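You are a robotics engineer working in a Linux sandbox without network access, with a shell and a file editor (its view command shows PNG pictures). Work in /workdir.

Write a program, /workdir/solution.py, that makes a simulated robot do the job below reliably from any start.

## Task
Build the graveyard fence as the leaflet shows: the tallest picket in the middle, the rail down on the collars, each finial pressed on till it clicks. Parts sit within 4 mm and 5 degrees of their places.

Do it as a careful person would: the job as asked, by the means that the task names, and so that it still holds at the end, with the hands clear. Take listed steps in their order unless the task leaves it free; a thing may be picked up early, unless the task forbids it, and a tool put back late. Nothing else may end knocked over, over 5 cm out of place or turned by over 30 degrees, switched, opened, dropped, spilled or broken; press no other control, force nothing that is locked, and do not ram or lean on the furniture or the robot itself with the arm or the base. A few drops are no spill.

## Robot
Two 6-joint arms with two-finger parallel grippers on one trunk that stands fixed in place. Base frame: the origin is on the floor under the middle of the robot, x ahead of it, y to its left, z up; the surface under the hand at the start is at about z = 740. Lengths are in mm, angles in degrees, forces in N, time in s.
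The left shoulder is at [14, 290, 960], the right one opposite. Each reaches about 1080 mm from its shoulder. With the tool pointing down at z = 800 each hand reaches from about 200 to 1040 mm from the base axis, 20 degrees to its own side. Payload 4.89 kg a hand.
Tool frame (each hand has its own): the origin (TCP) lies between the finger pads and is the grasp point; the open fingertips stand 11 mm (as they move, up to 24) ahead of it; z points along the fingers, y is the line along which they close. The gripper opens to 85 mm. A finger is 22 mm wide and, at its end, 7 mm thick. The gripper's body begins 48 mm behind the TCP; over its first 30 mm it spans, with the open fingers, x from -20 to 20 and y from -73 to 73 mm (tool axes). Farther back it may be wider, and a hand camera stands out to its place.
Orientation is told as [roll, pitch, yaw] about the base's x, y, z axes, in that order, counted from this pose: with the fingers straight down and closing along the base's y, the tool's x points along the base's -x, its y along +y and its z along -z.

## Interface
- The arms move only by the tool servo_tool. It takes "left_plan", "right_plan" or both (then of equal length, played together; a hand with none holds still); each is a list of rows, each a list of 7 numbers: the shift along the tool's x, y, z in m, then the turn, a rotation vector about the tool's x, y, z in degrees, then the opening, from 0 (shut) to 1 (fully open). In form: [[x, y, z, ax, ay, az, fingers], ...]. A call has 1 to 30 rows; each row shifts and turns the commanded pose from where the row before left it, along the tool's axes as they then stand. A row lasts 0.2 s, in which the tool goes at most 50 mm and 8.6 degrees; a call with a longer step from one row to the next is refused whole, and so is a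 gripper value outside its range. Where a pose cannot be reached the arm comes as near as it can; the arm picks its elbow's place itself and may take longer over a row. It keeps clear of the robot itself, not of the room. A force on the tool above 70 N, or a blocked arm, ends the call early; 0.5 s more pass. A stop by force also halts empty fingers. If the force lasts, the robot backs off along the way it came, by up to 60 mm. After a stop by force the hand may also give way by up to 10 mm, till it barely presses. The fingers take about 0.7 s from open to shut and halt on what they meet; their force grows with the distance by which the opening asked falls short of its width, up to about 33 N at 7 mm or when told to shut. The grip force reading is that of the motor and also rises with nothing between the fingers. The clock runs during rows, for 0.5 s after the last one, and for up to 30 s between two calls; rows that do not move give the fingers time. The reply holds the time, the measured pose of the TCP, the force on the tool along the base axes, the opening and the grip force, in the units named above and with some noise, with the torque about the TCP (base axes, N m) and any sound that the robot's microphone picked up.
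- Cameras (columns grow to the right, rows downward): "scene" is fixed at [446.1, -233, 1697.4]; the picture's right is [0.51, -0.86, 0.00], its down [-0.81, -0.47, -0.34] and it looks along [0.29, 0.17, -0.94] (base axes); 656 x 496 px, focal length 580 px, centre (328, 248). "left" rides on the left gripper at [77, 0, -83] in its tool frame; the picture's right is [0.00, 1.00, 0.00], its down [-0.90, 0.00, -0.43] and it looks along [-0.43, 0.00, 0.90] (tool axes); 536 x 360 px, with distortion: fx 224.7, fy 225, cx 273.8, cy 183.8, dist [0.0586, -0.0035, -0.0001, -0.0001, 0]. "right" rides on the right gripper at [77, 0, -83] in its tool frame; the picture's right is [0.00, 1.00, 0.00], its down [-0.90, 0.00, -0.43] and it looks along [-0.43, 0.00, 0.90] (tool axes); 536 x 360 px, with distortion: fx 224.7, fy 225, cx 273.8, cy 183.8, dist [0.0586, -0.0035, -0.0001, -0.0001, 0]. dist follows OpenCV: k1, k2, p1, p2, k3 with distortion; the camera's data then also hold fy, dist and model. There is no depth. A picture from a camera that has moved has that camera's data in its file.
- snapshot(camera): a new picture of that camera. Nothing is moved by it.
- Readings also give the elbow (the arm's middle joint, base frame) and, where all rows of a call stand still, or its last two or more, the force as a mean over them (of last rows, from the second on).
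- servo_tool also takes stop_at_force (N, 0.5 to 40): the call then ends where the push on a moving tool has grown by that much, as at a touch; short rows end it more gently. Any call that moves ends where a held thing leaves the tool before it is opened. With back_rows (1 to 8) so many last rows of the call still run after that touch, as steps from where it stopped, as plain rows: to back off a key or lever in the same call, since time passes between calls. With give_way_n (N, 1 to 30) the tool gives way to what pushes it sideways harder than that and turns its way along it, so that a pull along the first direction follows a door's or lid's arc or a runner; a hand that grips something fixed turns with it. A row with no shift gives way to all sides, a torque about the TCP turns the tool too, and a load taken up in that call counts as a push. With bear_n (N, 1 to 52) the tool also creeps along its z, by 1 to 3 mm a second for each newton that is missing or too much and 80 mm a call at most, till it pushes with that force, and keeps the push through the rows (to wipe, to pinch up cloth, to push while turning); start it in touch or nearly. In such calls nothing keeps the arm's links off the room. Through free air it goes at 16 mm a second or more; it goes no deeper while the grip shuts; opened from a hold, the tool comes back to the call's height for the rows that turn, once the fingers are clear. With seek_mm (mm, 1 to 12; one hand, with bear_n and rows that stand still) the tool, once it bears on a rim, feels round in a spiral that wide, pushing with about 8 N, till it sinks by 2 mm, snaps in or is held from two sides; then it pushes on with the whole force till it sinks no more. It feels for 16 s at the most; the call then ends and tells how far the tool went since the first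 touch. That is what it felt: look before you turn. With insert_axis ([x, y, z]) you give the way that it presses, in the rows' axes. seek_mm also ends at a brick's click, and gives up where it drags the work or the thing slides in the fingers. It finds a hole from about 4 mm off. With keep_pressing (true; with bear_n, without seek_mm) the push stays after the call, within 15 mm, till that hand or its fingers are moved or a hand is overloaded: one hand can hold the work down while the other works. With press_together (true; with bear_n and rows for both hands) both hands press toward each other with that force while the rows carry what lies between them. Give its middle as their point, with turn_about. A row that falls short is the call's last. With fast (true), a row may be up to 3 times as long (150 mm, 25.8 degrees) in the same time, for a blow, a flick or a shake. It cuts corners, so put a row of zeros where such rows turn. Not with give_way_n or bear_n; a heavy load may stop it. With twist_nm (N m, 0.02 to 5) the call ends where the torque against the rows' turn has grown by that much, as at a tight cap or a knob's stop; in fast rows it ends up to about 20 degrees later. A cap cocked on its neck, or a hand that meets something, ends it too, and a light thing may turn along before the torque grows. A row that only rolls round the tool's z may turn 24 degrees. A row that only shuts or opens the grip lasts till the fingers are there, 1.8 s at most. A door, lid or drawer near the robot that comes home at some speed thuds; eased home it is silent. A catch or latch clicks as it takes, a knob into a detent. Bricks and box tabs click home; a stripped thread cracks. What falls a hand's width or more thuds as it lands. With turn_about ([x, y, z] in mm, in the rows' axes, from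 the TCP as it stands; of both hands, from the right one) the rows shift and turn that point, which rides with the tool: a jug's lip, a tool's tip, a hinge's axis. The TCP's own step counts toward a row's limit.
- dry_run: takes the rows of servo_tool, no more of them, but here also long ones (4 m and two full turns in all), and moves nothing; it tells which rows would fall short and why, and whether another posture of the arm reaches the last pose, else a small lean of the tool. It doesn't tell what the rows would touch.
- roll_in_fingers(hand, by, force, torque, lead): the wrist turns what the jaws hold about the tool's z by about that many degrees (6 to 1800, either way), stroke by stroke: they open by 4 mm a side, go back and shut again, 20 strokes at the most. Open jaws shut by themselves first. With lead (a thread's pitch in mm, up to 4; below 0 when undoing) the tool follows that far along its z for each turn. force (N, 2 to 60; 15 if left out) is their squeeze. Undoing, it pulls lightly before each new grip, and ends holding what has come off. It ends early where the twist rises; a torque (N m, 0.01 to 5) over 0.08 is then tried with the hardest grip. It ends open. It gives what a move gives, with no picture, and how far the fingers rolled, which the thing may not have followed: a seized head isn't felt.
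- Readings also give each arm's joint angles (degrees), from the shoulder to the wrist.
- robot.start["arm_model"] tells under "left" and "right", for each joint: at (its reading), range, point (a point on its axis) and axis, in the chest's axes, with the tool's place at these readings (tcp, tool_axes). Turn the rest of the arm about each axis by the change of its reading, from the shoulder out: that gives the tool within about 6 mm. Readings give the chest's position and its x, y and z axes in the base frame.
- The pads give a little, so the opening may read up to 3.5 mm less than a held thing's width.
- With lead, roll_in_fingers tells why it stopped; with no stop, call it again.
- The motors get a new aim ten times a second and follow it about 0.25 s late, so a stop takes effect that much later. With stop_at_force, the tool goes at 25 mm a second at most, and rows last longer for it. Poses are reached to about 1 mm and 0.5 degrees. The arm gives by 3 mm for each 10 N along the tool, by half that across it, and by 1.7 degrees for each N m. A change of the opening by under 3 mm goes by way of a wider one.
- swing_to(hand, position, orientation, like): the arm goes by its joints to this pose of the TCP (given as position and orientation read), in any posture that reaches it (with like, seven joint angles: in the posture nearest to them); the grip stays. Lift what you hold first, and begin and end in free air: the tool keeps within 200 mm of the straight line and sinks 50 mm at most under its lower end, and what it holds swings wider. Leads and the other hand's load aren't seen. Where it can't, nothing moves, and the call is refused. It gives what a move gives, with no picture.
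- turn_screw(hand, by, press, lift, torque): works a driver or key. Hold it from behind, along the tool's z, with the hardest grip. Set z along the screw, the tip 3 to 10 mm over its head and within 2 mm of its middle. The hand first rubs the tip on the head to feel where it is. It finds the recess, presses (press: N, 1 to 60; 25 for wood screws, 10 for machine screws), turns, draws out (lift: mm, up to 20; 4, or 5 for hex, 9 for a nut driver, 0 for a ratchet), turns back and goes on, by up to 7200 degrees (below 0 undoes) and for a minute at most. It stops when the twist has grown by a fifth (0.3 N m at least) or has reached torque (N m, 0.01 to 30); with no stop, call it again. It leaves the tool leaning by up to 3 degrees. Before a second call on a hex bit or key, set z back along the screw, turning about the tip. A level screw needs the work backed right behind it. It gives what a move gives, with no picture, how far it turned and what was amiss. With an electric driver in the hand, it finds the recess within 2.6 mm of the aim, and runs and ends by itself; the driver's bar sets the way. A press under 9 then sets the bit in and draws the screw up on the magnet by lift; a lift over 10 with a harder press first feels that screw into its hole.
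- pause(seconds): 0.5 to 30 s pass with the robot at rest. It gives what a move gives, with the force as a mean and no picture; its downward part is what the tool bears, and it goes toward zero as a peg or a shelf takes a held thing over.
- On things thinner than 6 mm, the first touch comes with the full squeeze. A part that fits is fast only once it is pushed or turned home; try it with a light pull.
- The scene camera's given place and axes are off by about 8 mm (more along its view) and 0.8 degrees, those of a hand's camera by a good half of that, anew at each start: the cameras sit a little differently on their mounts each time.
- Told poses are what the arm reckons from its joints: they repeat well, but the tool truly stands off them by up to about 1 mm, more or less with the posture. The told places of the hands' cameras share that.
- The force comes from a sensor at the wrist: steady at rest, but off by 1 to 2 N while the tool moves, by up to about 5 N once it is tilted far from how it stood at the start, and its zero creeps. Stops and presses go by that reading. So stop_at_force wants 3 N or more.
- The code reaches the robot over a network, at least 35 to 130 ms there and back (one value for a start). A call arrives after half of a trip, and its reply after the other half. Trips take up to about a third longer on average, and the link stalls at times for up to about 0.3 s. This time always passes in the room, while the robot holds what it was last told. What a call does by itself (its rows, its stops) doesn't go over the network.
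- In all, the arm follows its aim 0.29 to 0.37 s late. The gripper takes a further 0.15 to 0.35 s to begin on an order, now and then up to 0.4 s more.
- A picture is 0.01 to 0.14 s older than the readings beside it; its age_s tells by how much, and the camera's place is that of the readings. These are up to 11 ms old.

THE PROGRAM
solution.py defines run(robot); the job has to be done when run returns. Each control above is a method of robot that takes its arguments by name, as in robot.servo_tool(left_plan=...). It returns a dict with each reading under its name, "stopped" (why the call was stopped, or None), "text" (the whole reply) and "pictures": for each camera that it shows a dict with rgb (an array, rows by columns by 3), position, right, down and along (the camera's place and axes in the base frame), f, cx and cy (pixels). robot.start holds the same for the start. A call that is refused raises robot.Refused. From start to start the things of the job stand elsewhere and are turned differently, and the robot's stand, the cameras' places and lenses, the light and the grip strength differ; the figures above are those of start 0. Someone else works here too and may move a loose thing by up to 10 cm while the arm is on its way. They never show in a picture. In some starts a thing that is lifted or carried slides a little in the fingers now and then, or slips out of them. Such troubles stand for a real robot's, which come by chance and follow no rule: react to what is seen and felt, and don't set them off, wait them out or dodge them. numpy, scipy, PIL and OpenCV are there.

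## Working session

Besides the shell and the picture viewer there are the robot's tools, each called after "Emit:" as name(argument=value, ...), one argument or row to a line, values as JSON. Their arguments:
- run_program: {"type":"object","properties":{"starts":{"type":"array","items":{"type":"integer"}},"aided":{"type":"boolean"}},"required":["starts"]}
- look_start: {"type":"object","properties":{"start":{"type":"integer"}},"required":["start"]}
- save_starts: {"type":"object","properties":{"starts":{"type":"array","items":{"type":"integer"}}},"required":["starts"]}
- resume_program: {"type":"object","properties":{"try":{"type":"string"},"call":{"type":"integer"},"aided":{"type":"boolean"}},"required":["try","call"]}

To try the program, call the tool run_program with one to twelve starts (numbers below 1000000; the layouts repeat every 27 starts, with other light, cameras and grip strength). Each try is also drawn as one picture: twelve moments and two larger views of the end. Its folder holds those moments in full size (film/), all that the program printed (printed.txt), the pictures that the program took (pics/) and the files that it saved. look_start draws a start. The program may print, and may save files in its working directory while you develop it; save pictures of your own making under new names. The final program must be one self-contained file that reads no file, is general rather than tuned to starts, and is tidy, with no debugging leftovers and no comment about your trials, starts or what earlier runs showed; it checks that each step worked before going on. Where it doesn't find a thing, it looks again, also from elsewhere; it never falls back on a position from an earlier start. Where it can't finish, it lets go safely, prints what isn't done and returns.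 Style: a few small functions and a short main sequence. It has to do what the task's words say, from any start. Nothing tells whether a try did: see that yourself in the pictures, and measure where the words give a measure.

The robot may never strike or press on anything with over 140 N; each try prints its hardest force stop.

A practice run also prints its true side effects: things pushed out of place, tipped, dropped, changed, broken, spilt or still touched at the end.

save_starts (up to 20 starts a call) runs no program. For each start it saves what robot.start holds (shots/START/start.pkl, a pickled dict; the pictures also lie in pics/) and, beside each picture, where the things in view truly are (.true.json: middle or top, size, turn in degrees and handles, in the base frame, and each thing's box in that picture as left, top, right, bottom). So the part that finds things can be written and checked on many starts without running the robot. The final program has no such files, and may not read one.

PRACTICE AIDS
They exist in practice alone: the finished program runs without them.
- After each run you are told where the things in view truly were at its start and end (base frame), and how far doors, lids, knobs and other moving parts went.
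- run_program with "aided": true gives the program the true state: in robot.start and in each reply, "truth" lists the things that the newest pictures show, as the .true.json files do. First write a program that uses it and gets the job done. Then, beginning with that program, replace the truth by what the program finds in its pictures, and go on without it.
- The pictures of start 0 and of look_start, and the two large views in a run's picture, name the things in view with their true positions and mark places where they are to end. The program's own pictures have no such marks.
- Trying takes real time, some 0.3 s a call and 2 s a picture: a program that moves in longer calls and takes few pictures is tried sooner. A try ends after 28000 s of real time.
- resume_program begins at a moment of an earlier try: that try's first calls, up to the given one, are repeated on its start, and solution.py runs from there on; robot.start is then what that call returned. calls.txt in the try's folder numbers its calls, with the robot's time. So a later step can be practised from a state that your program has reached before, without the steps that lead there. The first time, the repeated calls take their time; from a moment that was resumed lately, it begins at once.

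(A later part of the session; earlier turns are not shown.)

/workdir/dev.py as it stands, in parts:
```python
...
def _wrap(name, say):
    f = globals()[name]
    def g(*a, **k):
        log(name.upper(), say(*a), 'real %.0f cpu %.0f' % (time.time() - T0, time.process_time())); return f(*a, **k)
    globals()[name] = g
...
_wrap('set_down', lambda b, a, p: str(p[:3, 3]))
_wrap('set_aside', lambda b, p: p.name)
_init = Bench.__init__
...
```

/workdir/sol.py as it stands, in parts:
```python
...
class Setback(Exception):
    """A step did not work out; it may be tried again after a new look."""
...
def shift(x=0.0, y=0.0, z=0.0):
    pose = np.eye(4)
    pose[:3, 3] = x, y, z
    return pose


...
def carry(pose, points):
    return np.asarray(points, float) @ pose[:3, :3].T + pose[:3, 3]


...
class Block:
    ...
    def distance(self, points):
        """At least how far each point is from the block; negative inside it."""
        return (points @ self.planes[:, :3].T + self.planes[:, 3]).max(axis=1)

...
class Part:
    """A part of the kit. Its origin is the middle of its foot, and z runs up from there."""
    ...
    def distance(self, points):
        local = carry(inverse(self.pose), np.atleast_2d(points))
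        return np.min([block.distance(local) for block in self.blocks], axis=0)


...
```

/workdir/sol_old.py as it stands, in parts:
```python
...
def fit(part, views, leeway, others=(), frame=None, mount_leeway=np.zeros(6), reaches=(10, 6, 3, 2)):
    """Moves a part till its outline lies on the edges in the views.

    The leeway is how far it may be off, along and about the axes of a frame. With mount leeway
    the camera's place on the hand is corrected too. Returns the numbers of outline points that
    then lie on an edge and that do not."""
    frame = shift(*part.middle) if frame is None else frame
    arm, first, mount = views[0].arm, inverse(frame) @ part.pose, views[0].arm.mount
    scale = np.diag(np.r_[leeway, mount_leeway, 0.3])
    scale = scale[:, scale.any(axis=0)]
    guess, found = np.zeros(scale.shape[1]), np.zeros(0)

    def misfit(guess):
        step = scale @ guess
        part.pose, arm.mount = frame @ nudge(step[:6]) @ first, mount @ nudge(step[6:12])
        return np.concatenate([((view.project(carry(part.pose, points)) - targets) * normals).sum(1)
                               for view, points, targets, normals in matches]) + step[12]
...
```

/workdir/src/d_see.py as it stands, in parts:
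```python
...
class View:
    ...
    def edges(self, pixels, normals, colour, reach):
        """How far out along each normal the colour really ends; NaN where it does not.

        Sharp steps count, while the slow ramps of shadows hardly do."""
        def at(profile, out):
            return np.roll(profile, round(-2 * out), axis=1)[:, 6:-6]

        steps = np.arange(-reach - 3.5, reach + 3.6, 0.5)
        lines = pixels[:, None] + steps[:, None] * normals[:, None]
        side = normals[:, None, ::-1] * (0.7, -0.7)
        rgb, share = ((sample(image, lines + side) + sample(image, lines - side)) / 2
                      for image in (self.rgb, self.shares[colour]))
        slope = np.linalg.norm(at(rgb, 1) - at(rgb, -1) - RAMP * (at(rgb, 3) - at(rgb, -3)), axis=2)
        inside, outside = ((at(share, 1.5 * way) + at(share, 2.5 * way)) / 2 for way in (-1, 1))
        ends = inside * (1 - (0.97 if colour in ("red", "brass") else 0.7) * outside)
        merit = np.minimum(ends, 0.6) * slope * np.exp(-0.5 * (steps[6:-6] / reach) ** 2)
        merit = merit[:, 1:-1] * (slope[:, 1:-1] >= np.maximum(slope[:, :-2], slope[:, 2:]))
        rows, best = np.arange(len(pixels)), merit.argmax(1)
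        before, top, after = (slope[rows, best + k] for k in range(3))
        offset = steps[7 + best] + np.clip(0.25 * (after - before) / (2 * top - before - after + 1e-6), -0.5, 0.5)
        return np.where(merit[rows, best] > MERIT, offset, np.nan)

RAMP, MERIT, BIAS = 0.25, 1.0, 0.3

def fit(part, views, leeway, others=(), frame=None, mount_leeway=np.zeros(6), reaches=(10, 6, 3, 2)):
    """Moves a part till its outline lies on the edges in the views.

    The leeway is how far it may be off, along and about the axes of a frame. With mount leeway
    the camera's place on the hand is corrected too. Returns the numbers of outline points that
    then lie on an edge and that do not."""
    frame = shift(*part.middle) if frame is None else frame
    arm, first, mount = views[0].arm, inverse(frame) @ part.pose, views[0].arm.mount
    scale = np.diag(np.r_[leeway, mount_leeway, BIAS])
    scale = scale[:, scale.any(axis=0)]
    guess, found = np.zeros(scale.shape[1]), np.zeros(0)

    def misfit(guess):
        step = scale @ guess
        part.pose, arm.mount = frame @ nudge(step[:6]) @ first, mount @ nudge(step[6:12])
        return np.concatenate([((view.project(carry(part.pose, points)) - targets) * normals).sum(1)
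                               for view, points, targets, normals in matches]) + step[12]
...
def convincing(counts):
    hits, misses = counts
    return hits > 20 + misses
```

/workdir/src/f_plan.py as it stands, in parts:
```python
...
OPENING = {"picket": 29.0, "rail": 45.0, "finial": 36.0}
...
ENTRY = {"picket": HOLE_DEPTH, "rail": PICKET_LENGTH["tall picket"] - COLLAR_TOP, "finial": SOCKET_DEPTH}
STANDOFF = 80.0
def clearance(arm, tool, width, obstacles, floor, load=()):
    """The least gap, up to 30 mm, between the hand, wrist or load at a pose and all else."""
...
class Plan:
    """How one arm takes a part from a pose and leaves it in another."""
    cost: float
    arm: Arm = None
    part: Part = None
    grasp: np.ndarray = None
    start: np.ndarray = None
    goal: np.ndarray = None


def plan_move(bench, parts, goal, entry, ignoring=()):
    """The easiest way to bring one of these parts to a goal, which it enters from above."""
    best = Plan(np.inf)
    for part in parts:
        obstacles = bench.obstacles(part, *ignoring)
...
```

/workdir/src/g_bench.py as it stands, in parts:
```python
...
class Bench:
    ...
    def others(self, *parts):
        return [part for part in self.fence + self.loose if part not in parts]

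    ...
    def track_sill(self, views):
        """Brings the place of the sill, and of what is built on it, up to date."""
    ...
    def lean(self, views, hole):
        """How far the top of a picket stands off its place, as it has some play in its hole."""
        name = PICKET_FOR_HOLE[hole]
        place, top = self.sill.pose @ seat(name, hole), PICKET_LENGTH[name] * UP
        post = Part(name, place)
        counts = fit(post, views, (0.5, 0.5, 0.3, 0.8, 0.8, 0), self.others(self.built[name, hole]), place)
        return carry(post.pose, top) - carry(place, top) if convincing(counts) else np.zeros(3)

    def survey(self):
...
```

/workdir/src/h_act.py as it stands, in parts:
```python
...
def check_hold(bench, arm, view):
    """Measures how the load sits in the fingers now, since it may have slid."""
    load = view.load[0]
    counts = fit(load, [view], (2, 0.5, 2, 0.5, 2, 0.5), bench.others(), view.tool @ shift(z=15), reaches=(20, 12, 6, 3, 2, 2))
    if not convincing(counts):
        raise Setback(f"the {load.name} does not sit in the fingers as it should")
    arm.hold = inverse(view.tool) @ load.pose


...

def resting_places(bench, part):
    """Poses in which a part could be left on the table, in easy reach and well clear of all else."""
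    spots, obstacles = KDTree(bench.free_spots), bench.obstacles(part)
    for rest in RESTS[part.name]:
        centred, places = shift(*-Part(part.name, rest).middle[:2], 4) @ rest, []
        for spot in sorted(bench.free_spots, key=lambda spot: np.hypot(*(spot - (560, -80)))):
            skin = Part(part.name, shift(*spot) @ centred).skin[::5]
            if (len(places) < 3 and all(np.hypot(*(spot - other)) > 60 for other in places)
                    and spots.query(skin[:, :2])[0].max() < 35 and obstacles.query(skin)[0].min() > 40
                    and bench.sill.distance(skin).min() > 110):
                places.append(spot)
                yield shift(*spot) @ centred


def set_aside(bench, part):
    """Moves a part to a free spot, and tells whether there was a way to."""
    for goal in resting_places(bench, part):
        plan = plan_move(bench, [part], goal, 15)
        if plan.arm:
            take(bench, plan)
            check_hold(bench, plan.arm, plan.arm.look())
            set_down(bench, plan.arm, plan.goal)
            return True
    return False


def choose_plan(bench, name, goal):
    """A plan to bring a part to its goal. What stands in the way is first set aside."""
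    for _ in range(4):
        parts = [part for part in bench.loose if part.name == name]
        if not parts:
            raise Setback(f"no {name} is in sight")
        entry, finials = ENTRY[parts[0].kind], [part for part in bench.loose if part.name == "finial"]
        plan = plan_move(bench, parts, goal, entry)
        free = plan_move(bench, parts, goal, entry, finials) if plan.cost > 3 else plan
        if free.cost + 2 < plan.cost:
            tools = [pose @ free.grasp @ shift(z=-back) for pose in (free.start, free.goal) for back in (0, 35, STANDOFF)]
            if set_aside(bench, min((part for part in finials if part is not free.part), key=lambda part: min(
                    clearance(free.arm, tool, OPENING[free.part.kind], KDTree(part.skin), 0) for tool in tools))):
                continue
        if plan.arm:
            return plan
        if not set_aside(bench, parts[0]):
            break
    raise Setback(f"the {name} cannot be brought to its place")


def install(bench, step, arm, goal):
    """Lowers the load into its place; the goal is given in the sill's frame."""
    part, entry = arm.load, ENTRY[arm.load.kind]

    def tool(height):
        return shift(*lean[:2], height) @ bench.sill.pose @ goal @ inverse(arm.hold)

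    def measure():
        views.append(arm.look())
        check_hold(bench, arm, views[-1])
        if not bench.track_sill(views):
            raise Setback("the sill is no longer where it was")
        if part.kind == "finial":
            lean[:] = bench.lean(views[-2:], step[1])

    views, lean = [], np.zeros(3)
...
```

```bash
cd /workdir && python3 - <<'EOF'
p='src/d_see.py'; s=open(p).read()
s=s.replace("RAMP, MERIT, BIAS = 0.25, 1.0, 0.3\n","").replace("RAMP * (at(rgb, 3) - at(rgb, -3))","(at(rgb, 3) - at(rgb, -3)) / 4").replace("> MERIT","> 1").replace("mount_leeway, BIAS]","mount_leeway, 0.3]")
open(p,'w').write(s)

p='src/g_bench.py'; s=open(p).read()
s=s.replace('''        counts = fit(post, views, (0.5, 0.5, 0.3, 0.8, 0.8, 0), self.others(self.built[name, hole]), place)
        return carry(post.pose, top) - carry(place, top) if convincing(counts) else np.zeros(3)
''','''        if not convincing(fit(post, views, (0.5, 0.5, 0.3, 0.8, 0.8, 0), self.others(self.built[name, hole]), place)):
            raise Setback(f"the {name} no longer stands where it did")
        return carry(post.pose, top) - carry(place, top)
''')
open(p,'w').write(s)

p='src/h_act.py'; s=open(p).read()
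s=s.replace('''        if not bench.track_sill(views):
            raise Setback("the sill is no longer where it was")
        if part.kind == "finial":
            lean[:] = bench.lean(views[-2:], step[1])
''','''        sill_seen = bench.track_sill(views)
        if part.kind == "finial":
            lean[:] = bench.lean(views[-2:], step[1])
        elif not sill_seen:
            raise Setback("the sill is no longer where it was")
''')
s=s.replace("(2, 0.5, 2, 0.5, 2, 0.5)","(2.5, 0.5, 2.5, 0.5, 2.5, 0.5)")
s=s.replace('''def resting_places(bench, part):''','''def resting_places(bench, part, plans):''')
s=s.replace('''            skin = Part(part.name, shift(*spot) @ centred).skin[::5]
''','''            moved = Part(part.name, shift(*spot) @ centred)
            skin = moved.skin[::5]
''')
s=s.replace('''                    and bench.sill.distance(skin).min() > 110):
                places.append(spot)
                yield shift(*spot) @ centred
''','''                    and bench.sill.distance(skin).min() > 110 and all(plan.room(moved) > 20 for plan in plans)):
                places.append(spot)
                yield moved.pose
''')
s=s.replace('''def set_aside(bench, part):
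    """Moves a part to a free spot, and tells whether there was a way to."""
    for goal in resting_places(bench, part):''','''def set_aside(bench, part, *plans):
    """Moves a part to a free spot, out of the way of these plans. Tells whether that could be done."""
    for goal in resting_places(bench, part, plans):''')
old=s[s.index("def choose_plan"):s.index("def install")]
s=s.replace(old,'''def choose_plan(bench, name, goal):
    """A plan to bring a part to its goal. What stands in the way is first set aside."""
    for moves_left in 3, 2, 1, 0:
        parts = [part for part in bench.loose if part.name == name]
        if not parts:
            raise Setback(f"no {name} is in sight")
        entry, finials = ENTRY[parts[0].kind], [part for part in bench.loose if part.name == "finial"]
        plan = plan_move(bench, parts, goal, entry)
        free = plan_move(bench, parts, goal, entry, finials) if moves_left and plan.cost > 4 else plan
        if free.cost + 3.5 < plan.cost:
            if set_aside(bench, min((part for part in finials if part is not free.part), key=free.room), free):
                continue
        if plan.arm:
            return plan
        if not (moves_left and set_aside(bench, parts[0])):
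            raise Setback(f"the {name} cannot be brought to its place")


''')
open(p,'w').write(s)

p='src/f_plan.py'; s=open(p).read()
s=s.replace('''    goal: np.ndarray = None
''','''    goal: np.ndarray = None

    def room(self, other):
        """The least gap between the hand and another part, at either end of the move."""
        tools = [pose @ self.grasp @ shift(z=-back) for pose in (self.start, self.goal) for back in (0, 35, STANDOFF)]
        return min(clearance(self.arm, tool, OPENING[self.part.kind], KDTree(other.skin), 0) for tool in tools)
''')
open(p,'w').write(s)
p='dev.py'; s=open(p).read()
s=s.replace("_wrap('set_aside', lambda b, p: p.name)","_wrap('set_aside', lambda b, p, *a: p.name)")
open(p,'w').write(s)
EOF
./build.sh; (python3 t13.py 15 0 > v/a.txt 2>&1 &) ; python3 t13.py 5 17 18; sleep 8; cat v/a.txt
```

```text
5 fR7.3L75 down[529, -120] tL0.6L58 mL0.6L58 mR1.3L58 sL0.4L58 sR1.2L58 rL1.1L4 fL0.8L25 fR0.7L25 fL0.8L25 fR0.8L25 fR1.2L38 <The fence is built.> rows 1209 9s
17 fR0.6L12 down[570, -84] tL0.6L58 mR0.9L58 mL0.6L58 sR0.6L58 sL0.3L58 rR1.3L4 fL0.8L25 fR0.7L25 fR0.8L25 fR0.7L25 fR1.0L12 <The fence is built.> rows 1151 12s
18 tL0.6L58 mL0.9L58 mL0.6L58 sL0.5L50 sL0.5L58 rR1.3L4 fR0.8L25 fR0.6L25 fR0.7L25 fR0.7L25 fR0.8L25 <The fence is built.> rows 966 10s
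15 tL1.4L58 fR0.2L25 down[696, -102] mR3.8L66 mL1.8L58 sR3.4L58 sL1.3L58 rR4.9L4 fR0.7L25 fR0.6L25 fR0.7L25 fR0.7L25 fR0.7L25 <The fence is built.> rows 1094 14s
0 tL0.7L58 mR3.3L66 mL1.6L58 sR4.4L66 sL0.5L58 rR4.8L4 fR0.8L25 fR0.9L25 fR1.0L25 fR1.1L25 fR0.7L25 <The fence is built.> rows 1029 22s
```

Emit:
run_program(
  starts=[56,57,58,60,61,62,64,65,66,68,70,71],
  aided=true,
)

```text
start 56: the program ran to its end; ended at 477 s after 239 calls; force stops 0; side effects: none; picture: runs/011_start56/film.png
truly, at the start (base frame, mm): fence sill middle [817.0, 125.0, 760.0], turned -84.0 degrees; short picket middle [582.0, 258.0, 765.0], turned -91.0 degrees; medium picket middle [593.0, 158.0, 765.0], turned -91.0 degrees; tall picket middle [607.0, 308.0, 765.0], turned -91.0 degrees; medium picket middle [594.0, 208.0, 765.0], turned -91.0 degrees; short picket middle [580.0, 108.0, 765.0], turned -91.0 degrees; fence rail middle [667.0, -96.0, 764.0], turned -91.0 degrees; finial middle [495.0, -180.0, 777.0], turned 17.0 degrees; finial middle [571.0, -9.0, 777.0], turned -84.0 degrees; finial middle [786.0, -128.0, 768.0], turned 38.0 degrees; finial middle [492.0, 8.0, 777.0], turned 77.0 degrees; finial middle [581.0, -241.0, 777.0], turned -37.0 degrees; blue jeans middle [670.0, 478.0, 804.0], its own corners (two of the hem, then the upper outer ends) [[626.0, 393.0, 807.0], [602.0, 415.0, 808.0], [765.0, 460.0, 812.0], [763.0, 447.0, 819.0]], the middle of its top edge [771.0, 569.0, 809.0], 25% lying open; folded blue jeans middle [661.0, 479.0, 779.0], turned -89.0 degrees; folded blue jeans middle [667.0, 489.0, 753.0], turned -91.0 degrees; parts board middle [603.0, 43.0, 752.0], turned -91.0 degrees
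truly, at the end (base frame, mm): fence sill middle [817.0, 125.0, 760.0], turned -84.0 degrees; short picket middle [830.0, -6.0, 831.0], turned -89.0 degrees; medium picket middle [810.0, 191.0, 844.0], turned -89.0 degrees; tall picket middle [816.0, 125.0, 857.0], turned -104.0 degrees; medium picket middle [824.0, 59.0, 844.0], turned -92.0 degrees; short picket middle [803.0, 256.0, 831.0], turned -79.0 degrees; fence rail middle [816.0, 125.0, 864.0], turned -84.0 degrees; finial middle [815.0, 125.0, 976.0], turned 41.0 degrees; finial middle [810.0, 191.0, 951.0], turned -72.0 degrees; finial middle [824.0, 59.0, 951.0], turned 51.0 degrees; finial middle [803.0, 256.0, 926.0], turned 102.0 degrees; finial middle [830.0, -6.0, 926.0], turned -12.0 degrees; blue jeans middle [670.0, 478.0, 804.0], its own corners (two of the hem, then the upper outer ends) [[626.0, 393.0, 807.0], [602.0, 415.0, 808.0], [765.0, 460.0, 812.0], [763.0, 447.0, 819.0]], the middle of its top edge [771.0, 569.0, 809.0], 25% lying open; orange t-shirt middle [651.0, -422.0, 793.0], its own corners (two of the hem, then the upper outer ends) [[772.0, -401.0, 795.0], [768.0, -466.0, 790.0], [681.0, -493.0, 791.0], [686.0, -350.0, 793.0]], the middle of its top edge [777.0, -422.0, 789.0], 27% lying open; folded blue jeans middle [661.0, 479.0, 779.0], turned -89.0 degrees; folded orange t-shirt middle [661.0, -428.0, 771.0], turned -89.0 degrees
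The fence is built.

start 57: the program ran to its end; ended at 470 s after 235 calls; force stops 0; side effects: none; picture: runs/011_start57/film.png
truly, at the start (base frame, mm): fence sill middle [863.0, -146.0, 760.0], turned -81.0 degrees; short picket middle [630.0, 145.0, 765.0], turned -90.0 degrees; medium picket middle [643.0, 45.0, 765.0], turned -90.0 degrees; tall picket middle [655.0, 195.0, 765.0], turned -90.0 degrees; medium picket middle [643.0, 95.0, 765.0], turned -90.0 degrees; short picket middle [631.0, -5.0, 765.0], turned -90.0 degrees; fence rail middle [681.0, -226.0, 761.0], turned 100.0 degrees; finial middle [553.0, -77.0, 777.0], turned 10.0 degrees; finial middle [541.0, -359.0, 777.0], turned 18.0 degrees; finial middle [515.0, -292.0, 768.0], turned -47.0 degrees; finial middle [761.0, -54.0, 777.0], turned -89.0 degrees; finial middle [587.0, -251.0, 777.0], turned -100.0 degrees; orange t-shirt middle [702.0, -521.0, 793.0], its own corners (two of the hem, then the upper outer ends) [[822.0, -501.0, 795.0], [818.0, -566.0, 790.0], [731.0, -592.0, 791.0], [736.0, -450.0, 793.0]], the middle of its top edge [827.0, -522.0, 789.0], 27% lying open; folded orange t-shirt middle [711.0, -528.0, 771.0], turned -89.0 degrees; folded orange t-shirt middle [720.0, -523.0, 750.0], turned -91.0 degrees; blue jeans middle [720.0, 379.0, 804.0], its own corners (two of the hem, then the upper outer ends) [[676.0, 293.0, 807.0], [652.0, 316.0, 808.0], [815.0, 360.0, 812.0], [813.0, 347.0, 819.0]], the middle of its top edge [821.0, 469.0, 809.0], 25% lying open
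truly, at the end (base frame, mm): fence sill middle [863.0, -146.0, 760.0], turned -81.0 degrees; short picket middle [842.0, -16.0, 831.0], turned -112.0 degrees; medium picket middle [873.0, -211.0, 844.0], turned -87.0 degrees; tall picket middle [863.0, -146.0, 856.0], turned -111.0 degrees; medium picket middle [852.0, -81.0, 844.0], turned -111.0 degrees; short picket middle [884.0, -277.0, 831.0], turned -87.0 degrees; fence rail middle [863.0, -147.0, 864.0], turned 99.0 degrees; finial middle [884.0, -277.0, 926.0], turned 34.0 degrees; finial middle [873.0, -211.0, 951.0], turned -109.0 degrees; finial middle [842.0, -16.0, 926.0], turned -72.0 degrees; orange t-shirt middle [702.0, -521.0, 793.0], its own corners (two of the hem, then the upper outer ends) [[822.0, -501.0, 795.0], [818.0, -566.0, 790.0], [731.0, -592.0, 791.0], [736.0, -450.0, 793.0]], the middle of its top edge [827.0, -522.0, 789.0], 27% lying open; folded orange t-shirt middle [711.0, -528.0, 771.0], turned -89.0 degrees; blue jeans middle [720.0, 379.0, 804.0], its own corners (two of the hem, then the upper outer ends) [[676.0, 293.0, 807.0], [652.0, 316.0, 808.0], [815.0, 360.0, 812.0], [813.0, 347.0, 819.0]], the middle of its top edge [821.0, 469.0, 809.0], 25% lying open
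The fence is built.

start 58: the program ran to its end; ended at 543 s after 275 calls; force stops 0; side effects: none; picture: runs/011_start58/film.png
truly, at the start (base frame, mm): fence sill middle [761.0, -83.0, 760.0], turned -89.0 degrees; short picket middle [530.0, 95.0, 765.0], turned -90.0 degrees; medium picket middle [543.0, -5.0, 765.0], turned -90.0 degrees; tall picket middle [555.0, 145.0, 765.0], turned -90.0 degrees; medium picket middle [543.0, 45.0, 765.0], turned -90.0 degrees; short picket middle [531.0, -55.0, 765.0], turned -90.0 degrees; fence rail middle [619.0, -259.0, 764.0], turned -90.0 degrees; finial middle [464.0, -110.0, 777.0], turned 48.0 degrees; finial middle [684.0, -326.0, 768.0], turned 124.0 degrees; finial middle [562.0, -297.0, 777.0], turned -62.0 degrees; finial middle [434.0, -440.0, 768.0], turned -162.0 degrees; finial middle [488.0, -162.0, 777.0], turned 65.0 degrees; orange t-shirt middle [602.0, -571.0, 793.0], its own corners (two of the hem, then the upper outer ends) [[722.0, -551.0, 795.0], [718.0, -616.0, 790.0], [631.0, -642.0, 791.0], [636.0, -500.0, 793.0]], the middle of its top edge [727.0, -572.0, 789.0], 27% lying open; folded orange t-shirt middle [611.0, -578.0, 771.0], turned -89.0 degrees; folded orange t-shirt middle [620.0, -573.0, 750.0], turned -91.0 degrees; blue jeans middle [620.0, 329.0, 804.0], its own corners (two of the hem, then the upper outer ends) [[576.0, 243.0, 807.0], [552.0, 266.0, 808.0], [715.0, 310.0, 812.0], [713.0, 297.0, 819.0]], the middle of its top edge [721.0, 419.0, 809.0], 25% lying open
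truly, at the end (base frame, mm): fence sill middle [761.0, -83.0, 760.0], turned -89.0 degrees; short picket middle [763.0, -215.0, 831.0], turned -83.0 degrees; medium picket middle [761.0, -149.0, 844.0], turned -71.0 degrees; tall picket middle [761.0, -84.0, 856.0], turned -119.0 degrees; medium picket middle [759.0, -17.0, 844.0], turned -84.0 degrees; short picket middle [758.0, 49.0, 831.0], turned -84.0 degrees; fence rail middle [761.0, -83.0, 864.0], turned -89.0 degrees; finial middle [761.0, -149.0, 951.0], turned -3.0 degrees; finial middle [763.0, -215.0, 926.0], turned 144.0 degrees; finial middle [758.0, 49.0, 926.0], turned -41.0 degrees; finial middle [761.0, -84.0, 976.0], turned -48.0 degrees; finial middle [759.0, -17.0, 951.0], turned 108.0 degrees; orange t-shirt middle [602.0, -571.0, 793.0], its own corners (two of the hem, then the upper outer ends) [[722.0, -551.0, 795.0], [718.0, -616.0, 790.0], [631.0, -642.0, 791.0], [636.0, -500.0, 793.0]], the middle of its top edge [727.0, -572.0, 789.0], 27% lying open; folded orange t-shirt middle [611.0, -578.0, 771.0], turned -89.0 degrees; folded orange t-shirt middle [620.0, -573.0, 750.0], turned -91.0 degrees; blue jeans middle [620.0, 329.0, 804.0], its own corners (two of the hem, then the upper outer ends) [[576.0, 243.0, 807.0], [552.0, 266.0, 808.0], [715.0, 310.0, 812.0], [713.0, 297.0, 819.0]], the middle of its top edge [721.0, 419.0, 809.0], 25% lying open
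Setback: the finial does not sit in the fingers as it should
The fence is built.

start 60: the program ran to its end; ended at 468 s after 235 calls; force stops 0; side effects: none; picture: runs/011_start60/film.png
truly, at the start (base frame, mm): fence sill middle [768.0, -271.0, 760.0], turned -86.0 degrees; short picket middle [541.0, 65.0, 765.0], turned -91.0 degrees; medium picket middle [552.0, -35.0, 765.0], turned -91.0 degrees; tall picket middle [567.0, 114.0, 765.0], turned -91.0 degrees; medium picket middle [553.0, 15.0, 765.0], turned -91.0 degrees; short picket middle [539.0, -85.0, 765.0], turned -91.0 degrees; fence rail middle [623.0, -291.0, 764.0], turned -91.0 degrees; finial middle [448.0, -190.0, 777.0], turned 27.0 degrees; finial middle [486.0, -307.0, 777.0], turned 41.0 degrees; finial middle [666.0, -279.0, 777.0], turned -179.0 degrees; finial middle [510.0, -399.0, 777.0], turned 27.0 degrees; finial middle [439.0, -565.0, 768.0], turned -155.0 degrees; orange t-shirt middle [602.0, -621.0, 793.0], its own corners (two of the hem, then the upper outer ends) [[722.0, -601.0, 795.0], [718.0, -666.0, 790.0], [631.0, -692.0, 791.0], [636.0, -550.0, 793.0]], the middle of its top edge [727.0, -622.0, 789.0], 27% lying open; folded orange t-shirt middle [611.0, -628.0, 771.0], turned -89.0 degrees; folded orange t-shirt middle [620.0, -623.0, 750.0], turned -91.0 degrees; blue jeans middle [620.0, 279.0, 804.0], its own corners (two of the hem, then the upper outer ends) [[576.0, 193.0, 807.0], [552.0, 216.0, 808.0], [715.0, 260.0, 812.0], [713.0, 247.0, 819.0]], the middle of its top edge [721.0, 369.0, 809.0], 25% lying open
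truly, at the end (base frame, mm): fence sill middle [768.0, -271.0, 760.0], turned -86.0 degrees; short picket middle [759.0, -139.0, 831.0], turned -117.0 degrees; medium picket middle [773.0, -337.0, 844.0], turned -92.0 degrees; tall picket middle [768.0, -271.0, 856.0], turned -128.0 degrees; medium picket middle [764.0, -205.0, 844.0], turned -91.0 degrees; short picket middle [777.0, -402.0, 831.0], turned -92.0 degrees; fence rail middle [768.0, -271.0, 864.0], turned -86.0 degrees; finial middle [773.0, -337.0, 951.0], turned 36.0 degrees; finial middle [764.0, -205.0, 951.0], turned 87.0 degrees; finial middle [760.0, -139.0, 926.0], turned -157.0 degrees; finial middle [777.0, -402.0, 926.0], turned 60.0 degrees; finial middle [768.0, -271.0, 976.0], turned -132.0 degrees; orange t-shirt middle [602.0, -621.0, 793.0], its own corners (two of the hem, then the upper outer ends) [[722.0, -601.0, 795.0], [718.0, -666.0, 790.0], [631.0, -692.0, 791.0], [636.0, -550.0, 793.0]], the middle of its top edge [727.0, -622.0, 789.0], 27% lying open; folded orange t-shirt middle [611.0, -628.0, 771.0], turned -89.0 degrees; folded orange t-shirt middle [620.0, -623.0, 750.0], turned -91.0 degrees; blue jeans middle [620.0, 279.0, 804.0], its own corners (two of the hem, then the upper outer ends) [[576.0, 193.0, 807.0], [552.0, 216.0, 808.0], [715.0, 260.0, 812.0], [713.0, 247.0, 819.0]], the middle of its top edge [721.0, 369.0, 809.0], 25% lying open
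The fence is built.

start 61: the program ran to its end; ended at 465 s after 232 calls; force stops 0; side effects: none; picture: runs/011_start61/film.png
truly, at the start (base frame, mm): fence sill middle [814.0, -183.0, 760.0], turned 87.0 degrees; short picket middle [581.0, 45.0, 765.0], turned -90.0 degrees; medium picket middle [593.0, -55.0, 765.0], turned -90.0 degrees; tall picket middle [606.0, 95.0, 765.0], turned -90.0 degrees; medium picket middle [593.0, -5.0, 765.0], turned -90.0 degrees; short picket middle [581.0, -105.0, 765.0], turned -90.0 degrees; fence rail middle [669.0, -309.0, 764.0], turned -90.0 degrees; finial middle [535.0, -254.0, 777.0], turned 92.0 degrees; finial middle [623.0, -418.0, 777.0], turned -173.0 degrees; finial middle [460.0, -221.0, 768.0], turned -139.0 degrees; finial middle [469.0, -394.0, 768.0], turned 171.0 degrees; finial middle [527.0, -465.0, 777.0], turned -176.0 degrees; blue jeans middle [670.0, 278.0, 804.0], its own corners (two of the hem, then the upper outer ends) [[626.0, 193.0, 807.0], [602.0, 215.0, 808.0], [765.0, 260.0, 812.0], [763.0, 247.0, 819.0]], the middle of its top edge [771.0, 369.0, 809.0], 25% lying open; parts board middle [604.0, -170.0, 752.0], turned -90.0 degrees; folded blue jeans middle [661.0, 279.0, 779.0], turned -89.0 degrees; folded blue jeans middle [667.0, 289.0, 753.0], turned -91.0 degrees
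truly, at the end (base frame, mm): fence sill middle [814.0, -183.0, 760.0], turned 87.0 degrees; short picket middle [821.0, -52.0, 831.0], turned -111.0 degrees; medium picket middle [810.0, -249.0, 844.0], turned -75.0 degrees; tall picket middle [813.0, -184.0, 857.0], turned -122.0 degrees; medium picket middle [817.0, -118.0, 844.0], turned -86.0 degrees; short picket middle [806.0, -315.0, 831.0], turned -87.0 degrees; fence rail middle [813.0, -184.0, 864.0], turned 87.0 degrees; finial middle [806.0, -315.0, 926.0], turned 95.0 degrees; finial middle [821.0, -52.0, 926.0], turned -145.0 degrees; finial middle [810.0, -249.0, 951.0], turned -99.0 degrees; finial middle [812.0, -184.0, 976.0], turned -125.0 degrees; finial middle [817.0, -117.0, 951.0], turned -113.0 degrees; orange t-shirt middle [651.0, -622.0, 793.0], its own corners (two of the hem, then the upper outer ends) [[772.0, -601.0, 795.0], [768.0, -666.0, 790.0], [681.0, -693.0, 791.0], [686.0, -550.0, 793.0]], the middle of its top edge [777.0, -622.0, 789.0], 27% lying open; folded orange t-shirt middle [661.0, -628.0, 771.0], turned -89.0 degrees; folded orange t-shirt middle [669.0, -623.0, 750.0], turned -91.0 degrees
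The fence is built.

start 62: the program ran to its end; ended at 464 s after 236 calls; force stops 0; side effects: none; picture: runs/011_start62/film.png
truly, at the start (base frame, mm): fence sill middle [737.0, -64.0, 760.0], turned -89.0 degrees; short picket middle [530.0, 145.0, 765.0], turned -90.0 degrees; medium picket middle [543.0, 45.0, 765.0], turned -90.0 degrees; tall picket middle [555.0, 195.0, 765.0], turned -90.0 degrees; medium picket middle [543.0, 95.0, 765.0], turned -90.0 degrees; short picket middle [531.0, -5.0, 765.0], turned -90.0 degrees; fence rail middle [619.0, -209.0, 764.0], turned -90.0 degrees; finial middle [418.0, -161.0, 768.0], turned 27.0 degrees; finial middle [528.0, -82.0, 777.0], turned -56.0 degrees; finial middle [499.0, -324.0, 777.0], turned 55.0 degrees; finial middle [447.0, -229.0, 777.0], turned -157.0 degrees; finial middle [545.0, -333.0, 777.0], turned 171.0 degrees; orange t-shirt middle [602.0, -521.0, 793.0], its own corners (two of the hem, then the upper outer ends) [[722.0, -501.0, 795.0], [718.0, -566.0, 790.0], [631.0, -592.0, 791.0], [636.0, -450.0, 793.0]], the middle of its top edge [727.0, -522.0, 789.0], 27% lying open; folded orange t-shirt middle [611.0, -528.0, 771.0], turned -89.0 degrees; folded orange t-shirt middle [620.0, -523.0, 750.0], turned -91.0 degrees; parts board middle [554.0, -70.0, 752.0], turned -90.0 degrees
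truly, at the end (base frame, mm): fence sill middle [737.0, -64.0, 760.0], turned -89.0 degrees; short picket middle [739.0, -196.0, 831.0], turned -96.0 degrees; medium picket middle [738.0, -130.0, 844.0], turned -95.0 degrees; tall picket middle [737.0, -64.0, 856.0], turned -119.0 degrees; medium picket middle [736.0, 2.0, 844.0], turned -108.0 degrees; short picket middle [734.0, 68.0, 831.0], turned -94.0 degrees; fence rail middle [736.0, -64.0, 864.0], turned -89.0 degrees; finial middle [738.0, -130.0, 951.0], turned 71.0 degrees; finial middle [734.0, 68.0, 926.0], turned -61.0 degrees; finial middle [735.0, 2.0, 951.0], turned 110.0 degrees; finial middle [737.0, -64.0, 976.0], turned -102.0 degrees; finial middle [739.0, -196.0, 926.0], turned -157.0 degrees; orange t-shirt middle [602.0, -521.0, 793.0], its own corners (two of the hem, then the upper outer ends) [[722.0, -501.0, 795.0], [718.0, -566.0, 790.0], [631.0, -592.0, 791.0], [636.0, -450.0, 793.0]], the middle of its top edge [727.0, -522.0, 789.0], 27% lying open; folded orange t-shirt middle [611.0, -528.0, 771.0], turned -89.0 degrees; blue jeans middle [620.0, 379.0, 804.0], its own corners (two of the hem, then the upper outer ends) [[576.0, 293.0, 807.0], [552.0, 316.0, 808.0], [715.0, 360.0, 812.0], [713.0, 347.0, 819.0]], the middle of its top edge [721.0, 469.0, 809.0], 25% lying open; folded orange t-shirt middle [620.0, -523.0, 750.0], turned -91.0 degrees
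The fence is built.

start 64: the program ran to its end; ended at 470 s after 232 calls; force stops 0; side effects: none; picture: runs/011_start64/film.png
truly, at the start (base frame, mm): fence sill middle [866.0, -290.0, 760.0], turned -87.0 degrees; short picket middle [653.0, 68.0, 765.0], turned -90.0 degrees; medium picket middle [665.0, -32.0, 765.0], turned -90.0 degrees; tall picket middle [677.0, 118.0, 765.0], turned -90.0 degrees; medium picket middle [665.0, 18.0, 765.0], turned -90.0 degrees; short picket middle [653.0, -82.0, 765.0], turned -90.0 degrees; fence rail middle [748.0, -300.0, 764.0], turned -87.0 degrees; finial middle [671.0, -237.0, 777.0], turned -21.0 degrees; finial middle [531.0, -183.0, 768.0], turned 86.0 degrees; finial middle [662.0, -172.0, 777.0], turned -16.0 degrees; finial middle [631.0, -418.0, 777.0], turned -73.0 degrees; finial middle [540.0, -566.0, 768.0], turned -19.0 degrees; blue jeans middle [720.0, 279.0, 804.0], its own corners (two of the hem, then the upper outer ends) [[676.0, 193.0, 807.0], [652.0, 216.0, 808.0], [815.0, 260.0, 812.0], [813.0, 247.0, 819.0]], the middle of its top edge [821.0, 369.0, 809.0], 25% lying open; folded blue jeans middle [711.0, 279.0, 779.0], turned -89.0 degrees; parts board middle [676.0, -147.0, 752.0], turned -90.0 degrees; folded blue jeans middle [717.0, 289.0, 753.0], turned -91.0 degrees
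truly, at the end (base frame, mm): fence sill middle [866.0, -290.0, 760.0], turned -87.0 degrees; short picket middle [860.0, -158.0, 831.0], turned -116.0 degrees; medium picket middle [869.0, -356.0, 844.0], turned -93.0 degrees; tall picket middle [865.0, -289.0, 857.0], turned -130.0 degrees; medium picket middle [863.0, -223.0, 844.0], turned -129.0 degrees; short picket middle [873.0, -422.0, 831.0], turned -95.0 degrees; fence rail middle [866.0, -290.0, 864.0], turned 93.0 degrees; finial middle [863.0, -223.0, 951.0], turned -13.0 degrees; finial middle [870.0, -356.0, 951.0], turned 60.0 degrees; finial middle [864.0, -289.0, 976.0], turned -30.0 degrees; finial middle [860.0, -158.0, 926.0], turned -40.0 degrees; finial middle [872.0, -422.0, 926.0], turned 3.0 degrees; orange t-shirt middle [702.0, -621.0, 793.0], its own corners (two of the hem, then the upper outer ends) [[822.0, -601.0, 795.0], [818.0, -666.0, 790.0], [731.0, -692.0, 791.0], [736.0, -550.0, 793.0]], the middle of its top edge [827.0, -622.0, 789.0], 27% lying open
The fence is built.

start 65: the program ran to its end; ended at 426 s after 190 calls; force stops 0; side effects: none; picture: runs/011_start65/film.png
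truly, at the start (base frame, mm): fence sill middle [885.0, -93.0, 760.0], turned 92.0 degrees; short picket middle [664.0, 205.0, 765.0], turned -93.0 degrees; medium picket middle [671.0, 104.0, 765.0], turned -93.0 degrees; tall picket middle [691.0, 253.0, 765.0], turned -93.0 degrees; medium picket middle [674.0, 154.0, 765.0], turned -93.0 degrees; short picket middle [656.0, 55.0, 765.0], turned -93.0 degrees; fence rail middle [734.0, -153.0, 764.0], turned -93.0 degrees; finial middle [594.0, -140.0, 777.0], turned 165.0 degrees; finial middle [524.0, -125.0, 768.0], turned 159.0 degrees; finial middle [665.0, -25.0, 777.0], turned 31.0 degrees; finial middle [513.0, -48.0, 768.0], turned -179.0 degrees; finial middle [656.0, -227.0, 777.0], turned -135.0 degrees; orange t-shirt middle [701.0, -472.0, 793.0], its own corners (two of the hem, then the upper outer ends) [[822.0, -451.0, 795.0], [818.0, -516.0, 790.0], [731.0, -543.0, 791.0], [736.0, -400.0, 793.0]], the middle of its top edge [827.0, -472.0, 789.0], 27% lying open; folded orange t-shirt middle [711.0, -478.0, 771.0], turned -89.0 degrees; folded orange t-shirt middle [719.0, -473.0, 750.0], turned -91.0 degrees; blue jeans middle [720.0, 428.0, 804.0], its own corners (two of the hem, then the upper outer ends) [[676.0, 343.0, 807.0], [652.0, 365.0, 808.0], [815.0, 410.0, 812.0], [813.0, 397.0, 819.0]], the middle of its top edge [821.0, 519.0, 809.0], 25% lying open
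truly, at the end (base frame, mm): fence sill middle [885.0, -93.0, 760.0], turned 92.0 degrees; short picket middle [890.0, -225.0, 831.0], turned -94.0 degrees; medium picket middle [882.0, -27.0, 844.0], turned -117.0 degrees; tall picket middle [885.0, -93.0, 856.0], turned -119.0 degrees; medium picket middle [887.0, -159.0, 844.0], turned -94.0 degrees; short picket middle [880.0, 39.0, 831.0], turned -106.0 degrees; fence rail middle [792.0, -159.0, 753.0], turned -92.0 degrees; finial middle [594.0, -140.0, 777.0], turned 165.0 degrees; finial middle [524.0, -125.0, 768.0], turned 159.0 degrees; finial middle [665.0, -25.0, 777.0], turned 31.0 degrees; finial middle [513.0, -48.0, 768.0], turned -179.0 degrees; finial middle [656.0, -227.0, 777.0], turned -135.0 degrees; orange t-shirt middle [701.0, -472.0, 793.0], its own corners (two of the hem, then the upper outer ends) [[822.0, -451.0, 795.0], [818.0, -516.0, 790.0], [731.0, -543.0, 791.0], [736.0, -400.0, 793.0]], the middle of its top edge [827.0, -472.0, 789.0], 27% lying open; blue jeans middle [720.0, 428.0, 804.0], its own corners (two of the hem, then the upper outer ends) [[676.0, 343.0, 807.0], [652.0, 365.0, 808.0], [815.0, 410.0, 812.0], [813.0, 397.0, 819.0]], the middle of its top edge [821.0, 519.0, 809.0], 25% lying open; folded orange t-shirt middle [711.0, -478.0, 771.0], turned -89.0 degrees; folded blue jeans middle [711.0, 429.0, 779.0], turned -89.0 degrees
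Setback: stopped in row 12 (right hand): the held thing left the tool; the commanded pose is now the measured one
Setback: the rail cannot be brought to its place
Setback: the rail cannot be brought to its place
Setback: the rail cannot be brought to its place
Not done: rail at hole 3, finial at hole 5, finial at hole 1, finial at hole 4, finial at hole 2, finial at ho

start 66: the program ran to its end; ended at 466 s after 236 calls; force stops 0; side effects: none; picture: runs/011_start66/film.png
truly, at the start (base frame, mm): fence sill middle [788.0, -236.0, 760.0], turned -87.0 degrees; short picket middle [568.0, 122.0, 765.0], turned -89.0 degrees; medium picket middle [582.0, 22.0, 765.0], turned -89.0 degrees; tall picket middle [592.0, 172.0, 765.0], turned -89.0 degrees; medium picket middle [581.0, 72.0, 765.0], turned -89.0 degrees; short picket middle [570.0, -28.0, 765.0], turned -89.0 degrees; fence rail middle [669.0, -262.0, 764.0], turned 81.0 degrees; finial middle [593.0, -142.0, 777.0], turned -94.0 degrees; finial middle [541.0, -110.0, 777.0], turned 72.0 degrees; finial middle [538.0, -392.0, 777.0], turned -153.0 degrees; finial middle [507.0, -264.0, 777.0], turned -89.0 degrees; finial middle [485.0, -158.0, 777.0], turned -150.0 degrees; blue jeans middle [670.0, 329.0, 804.0], its own corners (two of the hem, then the upper outer ends) [[626.0, 243.0, 807.0], [602.0, 266.0, 808.0], [765.0, 310.0, 812.0], [763.0, 297.0, 819.0]], the middle of its top edge [771.0, 419.0, 809.0], 25% lying open; folded blue jeans middle [661.0, 329.0, 779.0], turned -89.0 degrees; parts board middle [594.0, -93.0, 752.0], turned -89.0 degrees; orange t-shirt middle [652.0, -571.0, 793.0], its own corners (two of the hem, then the upper outer ends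) [[772.0, -551.0, 795.0], [768.0, -616.0, 790.0], [681.0, -642.0, 791.0], [686.0, -500.0, 793.0]], the middle of its top edge [777.0, -572.0, 789.0], 27% lying open
truly, at the end (base frame, mm): fence sill middle [788.0, -236.0, 760.0], turned -87.0 degrees; short picket middle [782.0, -104.0, 831.0], turned -117.0 degrees; medium picket middle [791.0, -302.0, 844.0], turned -92.0 degrees; tall picket middle [787.0, -236.0, 857.0], turned -131.0 degrees; medium picket middle [785.0, -170.0, 844.0], turned -94.0 degrees; short picket middle [794.0, -367.0, 831.0], turned -93.0 degrees; fence rail middle [788.0, -236.0, 864.0], turned 93.0 degrees; finial middle [785.0, -170.0, 951.0], turned -86.0 degrees; finial middle [794.0, -367.0, 926.0], turned 44.0 degrees; finial middle [791.0, -302.0, 951.0], turned -121.0 degrees; finial middle [785.0, -236.0, 976.0], turned -57.0 degrees; finial middle [782.0, -104.0, 926.0], turned -140.0 degrees; orange t-shirt middle [652.0, -571.0, 793.0], its own corners (two of the hem, then the upper outer ends) [[772.0, -551.0, 795.0], [768.0, -616.0, 790.0], [681.0, -642.0, 791.0], [686.0, -500.0, 793.0]], the middle of its top edge [777.0, -572.0, 789.0], 27% lying open; folded orange t-shirt middle [661.0, -578.0, 771.0], turned -89.0 degrees; folded orange t-shirt middle [670.0, -573.0, 750.0], turned -91.0 degrees; blue jeans middle [670.0, 329.0, 804.0], its own corners (two of the hem, then the upper outer ends) [[626.0, 243.0, 807.0], [602.0, 266.0, 808.0], [765.0, 310.0, 812.0], [763.0, 297.0, 819.0]], the middle of its top edge [771.0, 419.0, 809.0], 25% lying open
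The fence is built.

start 68: the program ran to its end; ended at 459 s after 232 calls; force stops 0; side effects: none; picture: runs/011_start68/film.png
truly, at the start (base frame, mm): fence sill middle [885.0, -83.0, 760.0], turned -91.0 degrees; short picket middle [680.0, 95.0, 765.0], turned -90.0 degrees; medium picket middle [693.0, -5.0, 765.0], turned -90.0 degrees; tall picket middle [705.0, 145.0, 765.0], turned -90.0 degrees; medium picket middle [693.0, 45.0, 765.0], turned -90.0 degrees; short picket middle [681.0, -55.0, 765.0], turned -90.0 degrees; fence rail middle [769.0, -259.0, 764.0], turned -90.0 degrees; finial middle [687.0, -158.0, 777.0], turned 21.0 degrees; finial middle [708.0, -399.0, 777.0], turned 62.0 degrees; finial middle [576.0, -240.0, 768.0], turned 90.0 degrees; finial middle [620.0, -297.0, 777.0], turned -59.0 degrees; finial middle [619.0, -129.0, 777.0], turned -169.0 degrees; blue jeans middle [770.0, 329.0, 804.0], its own corners (two of the hem, then the upper outer ends) [[726.0, 243.0, 807.0], [702.0, 266.0, 808.0], [865.0, 310.0, 812.0], [863.0, 297.0, 819.0]], the middle of its top edge [871.0, 419.0, 809.0], 25% lying open; folded blue jeans middle [761.0, 329.0, 779.0], turned -89.0 degrees; parts board middle [704.0, -120.0, 752.0], turned -90.0 degrees; folded blue jeans middle [767.0, 339.0, 753.0], turned -91.0 degrees
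truly, at the end (base frame, mm): fence sill middle [885.0, -83.0, 760.0], turned -91.0 degrees; short picket middle [887.0, 49.0, 831.0], turned -85.0 degrees; medium picket middle [886.0, -17.0, 844.0], turned -110.0 degrees; tall picket middle [885.0, -83.0, 857.0], turned -110.0 degrees; medium picket middle [884.0, -149.0, 844.0], turned -97.0 degrees; short picket middle [883.0, -215.0, 831.0], turned -98.0 degrees; fence rail middle [885.0, -83.0, 864.0], turned 89.0 degrees; finial middle [884.0, -149.0, 951.0], turned 28.0 degrees; finial middle [887.0, 49.0, 926.0], turned 91.0 degrees; finial middle [887.0, -17.0, 951.0], turned 107.0 degrees; finial middle [883.0, -215.0, 926.0], turned -41.0 degrees; finial middle [884.0, -83.0, 976.0], turned -163.0 degrees
The fence is built.

start 70: the program ran to its end; ended at 433 s after 226 calls; force stops 0; side effects: none; picture: runs/011_start70/film.png
truly, at the start (base frame, mm): fence sill middle [749.0, -185.0, 760.0], turned 87.0 degrees; short picket middle [530.0, 45.0, 765.0], turned -90.0 degrees; medium picket middle [543.0, -55.0, 765.0], turned -90.0 degrees; tall picket middle [555.0, 95.0, 765.0], turned -90.0 degrees; medium picket middle [543.0, -5.0, 765.0], turned -90.0 degrees; short picket middle [531.0, -105.0, 765.0], turned -90.0 degrees; fence rail middle [619.0, -309.0, 764.0], turned -90.0 degrees; finial middle [474.0, -190.0, 777.0], turned 28.0 degrees; finial middle [566.0, -189.0, 777.0], turned 60.0 degrees; finial middle [418.0, -365.0, 768.0], turned 9.0 degrees; finial middle [484.0, -283.0, 777.0], turned -19.0 degrees; finial middle [525.0, -432.0, 777.0], turned -63.0 degrees; blue jeans middle [620.0, 279.0, 804.0], its own corners (two of the hem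, then the upper outer ends) [[576.0, 193.0, 807.0], [552.0, 215.0, 808.0], [715.0, 260.0, 812.0], [713.0, 247.0, 819.0]], the middle of its top edge [721.0, 369.0, 809.0], 25% lying open; folded blue jeans middle [611.0, 279.0, 779.0], turned -89.0 degrees; folded blue jeans middle [617.0, 289.0, 753.0], turned -91.0 degrees; orange t-shirt middle [602.0, -621.0, 793.0], its own corners (two of the hem, then the upper outer ends) [[722.0, -601.0, 795.0], [718.0, -666.0, 790.0], [631.0, -692.0, 791.0], [636.0, -550.0, 793.0]], the middle of its top edge [727.0, -622.0, 789.0], 27% lying open
truly, at the end (base frame, mm): fence sill middle [749.0, -185.0, 760.0], turned 87.0 degrees; short picket middle [743.0, -317.0, 831.0], turned -99.0 degrees; medium picket middle [746.0, -251.0, 844.0], turned -75.0 degrees; tall picket middle [749.0, -185.0, 856.0], turned -122.0 degrees; medium picket middle [752.0, -120.0, 844.0], turned -88.0 degrees; short picket middle [755.0, -54.0, 831.0], turned -87.0 degrees; fence rail middle [749.0, -186.0, 864.0], turned -92.0 degrees; finial middle [755.0, -54.0, 926.0], turned 65.0 degrees; finial middle [750.0, -185.0, 976.0], turned 109.0 degrees; finial middle [752.0, -120.0, 951.0], turned 2.0 degrees; orange t-shirt middle [602.0, -621.0, 793.0], its own corners (two of the hem, then the upper outer ends) [[722.0, -601.0, 795.0], [718.0, -666.0, 790.0], [631.0, -692.0, 791.0], [636.0, -550.0, 793.0]], the middle of its top edge [727.0, -622.0, 789.0], 27% lying open; folded orange t-shirt middle [611.0, -628.0, 771.0], turned -89.0 degrees; folded orange t-shirt middle [620.0, -623.0, 750.0], turned -91.0 degrees; blue jeans middle [620.0, 279.0, 804.0], its own corners (two of the hem, then the upper outer ends) [[576.0, 193.0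, 807.0], [552.0, 215.0, 808.0], [715.0, 260.0, 812.0], [713.0, 247.0, 819.0]], the middle of its top edge [721.0, 369.0, 809.0], 25% lying open
The fence is built.

start 71: the program ran to its end; ended at 489 s after 248 calls; force stops 0; side effects: none; picture: runs/011_start71/film.png
truly, at the start (base frame, mm): fence sill middle [785.0, -39.0, 760.0], turned -91.0 degrees; short picket middle [581.0, 195.0, 765.0], turned -90.0 degrees; medium picket middle [593.0, 95.0, 765.0], turned -90.0 degrees; tall picket middle [606.0, 245.0, 765.0], turned -90.0 degrees; medium picket middle [593.0, 145.0, 765.0], turned -90.0 degrees; short picket middle [581.0, 45.0, 765.0], turned -90.0 degrees; fence rail middle [669.0, -159.0, 764.0], turned -90.0 degrees; finial middle [496.0, -86.0, 777.0], turned -49.0 degrees; finial middle [866.0, 24.0, 768.0], turned 60.0 degrees; finial middle [474.0, -32.0, 768.0], turned -159.0 degrees; finial middle [489.0, -367.0, 768.0], turned -53.0 degrees; finial middle [611.0, -30.0, 777.0], turned -134.0 degrees; parts board middle [604.0, -20.0, 752.0], turned -90.0 degrees; orange t-shirt middle [651.0, -472.0, 793.0], its own corners (two of the hem, then the upper outer ends) [[772.0, -451.0, 795.0], [768.0, -516.0, 790.0], [681.0, -543.0, 791.0], [686.0, -400.0, 793.0]], the middle of its top edge [777.0, -472.0, 789.0], 27% lying open; blue jeans middle [670.0, 428.0, 804.0], its own corners (two of the hem, then the upper outer ends) [[626.0, 343.0, 807.0], [602.0, 365.0, 808.0], [765.0, 410.0, 812.0], [763.0, 397.0, 819.0]], the middle of its top edge [771.0, 519.0, 809.0], 25% lying open; folded orange t-shirt middle [661.0, -478.0, 771.0], turned -89.0 degrees
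truly, at the end (base frame, mm): fence sill middle [785.0, -39.0, 760.0], turned -91.0 degrees; short picket middle [782.0, -171.0, 831.0], turned -97.0 degrees; medium picket middle [783.0, -105.0, 844.0], turned -74.0 degrees; tall picket middle [786.0, -39.0, 857.0], turned -120.0 degrees; medium picket middle [786.0, 27.0, 844.0], turned -120.0 degrees; short picket middle [787.0, 93.0, 831.0], turned -97.0 degrees; fence rail middle [785.0, -39.0, 864.0], turned -91.0 degrees; finial middle [782.0, -171.0, 926.0], turned -55.0 degrees; finial middle [786.0, 27.0, 951.0], turned 79.0 degrees; finial middle [787.0, 93.0, 926.0], turned -141.0 degrees; finial middle [787.0, -39.0, 976.0], turned 12.0 degrees; finial middle [783.0, -105.0, 951.0], turned -139.0 degrees; orange t-shirt middle [651.0, -472.0, 793.0], its own corners (two of the hem, then the upper outer ends) [[772.0, -451.0, 795.0], [768.0, -516.0, 790.0], [681.0, -543.0, 791.0], [686.0, -400.0, 793.0]], the middle of its top edge [777.0, -472.0, 789.0], 27% lying open; blue jeans middle [670.0, 428.0, 804.0], its own corners (two of the hem, then the upper outer ends) [[626.0, 343.0, 807.0], [602.0, 365.0, 808.0], [765.0, 410.0, 812.0], [763.0, 397.0, 819.0]], the middle of its top edge [771.0, 519.0, 809.0], 25% lying open; folded orange t-shirt middle [661.0, -478.0, 771.0], turned -89.0 degrees; folded orange t-shirt middle [669.0, -473.0, 750.0], turned -91.0 degrees
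The fence is built.
```

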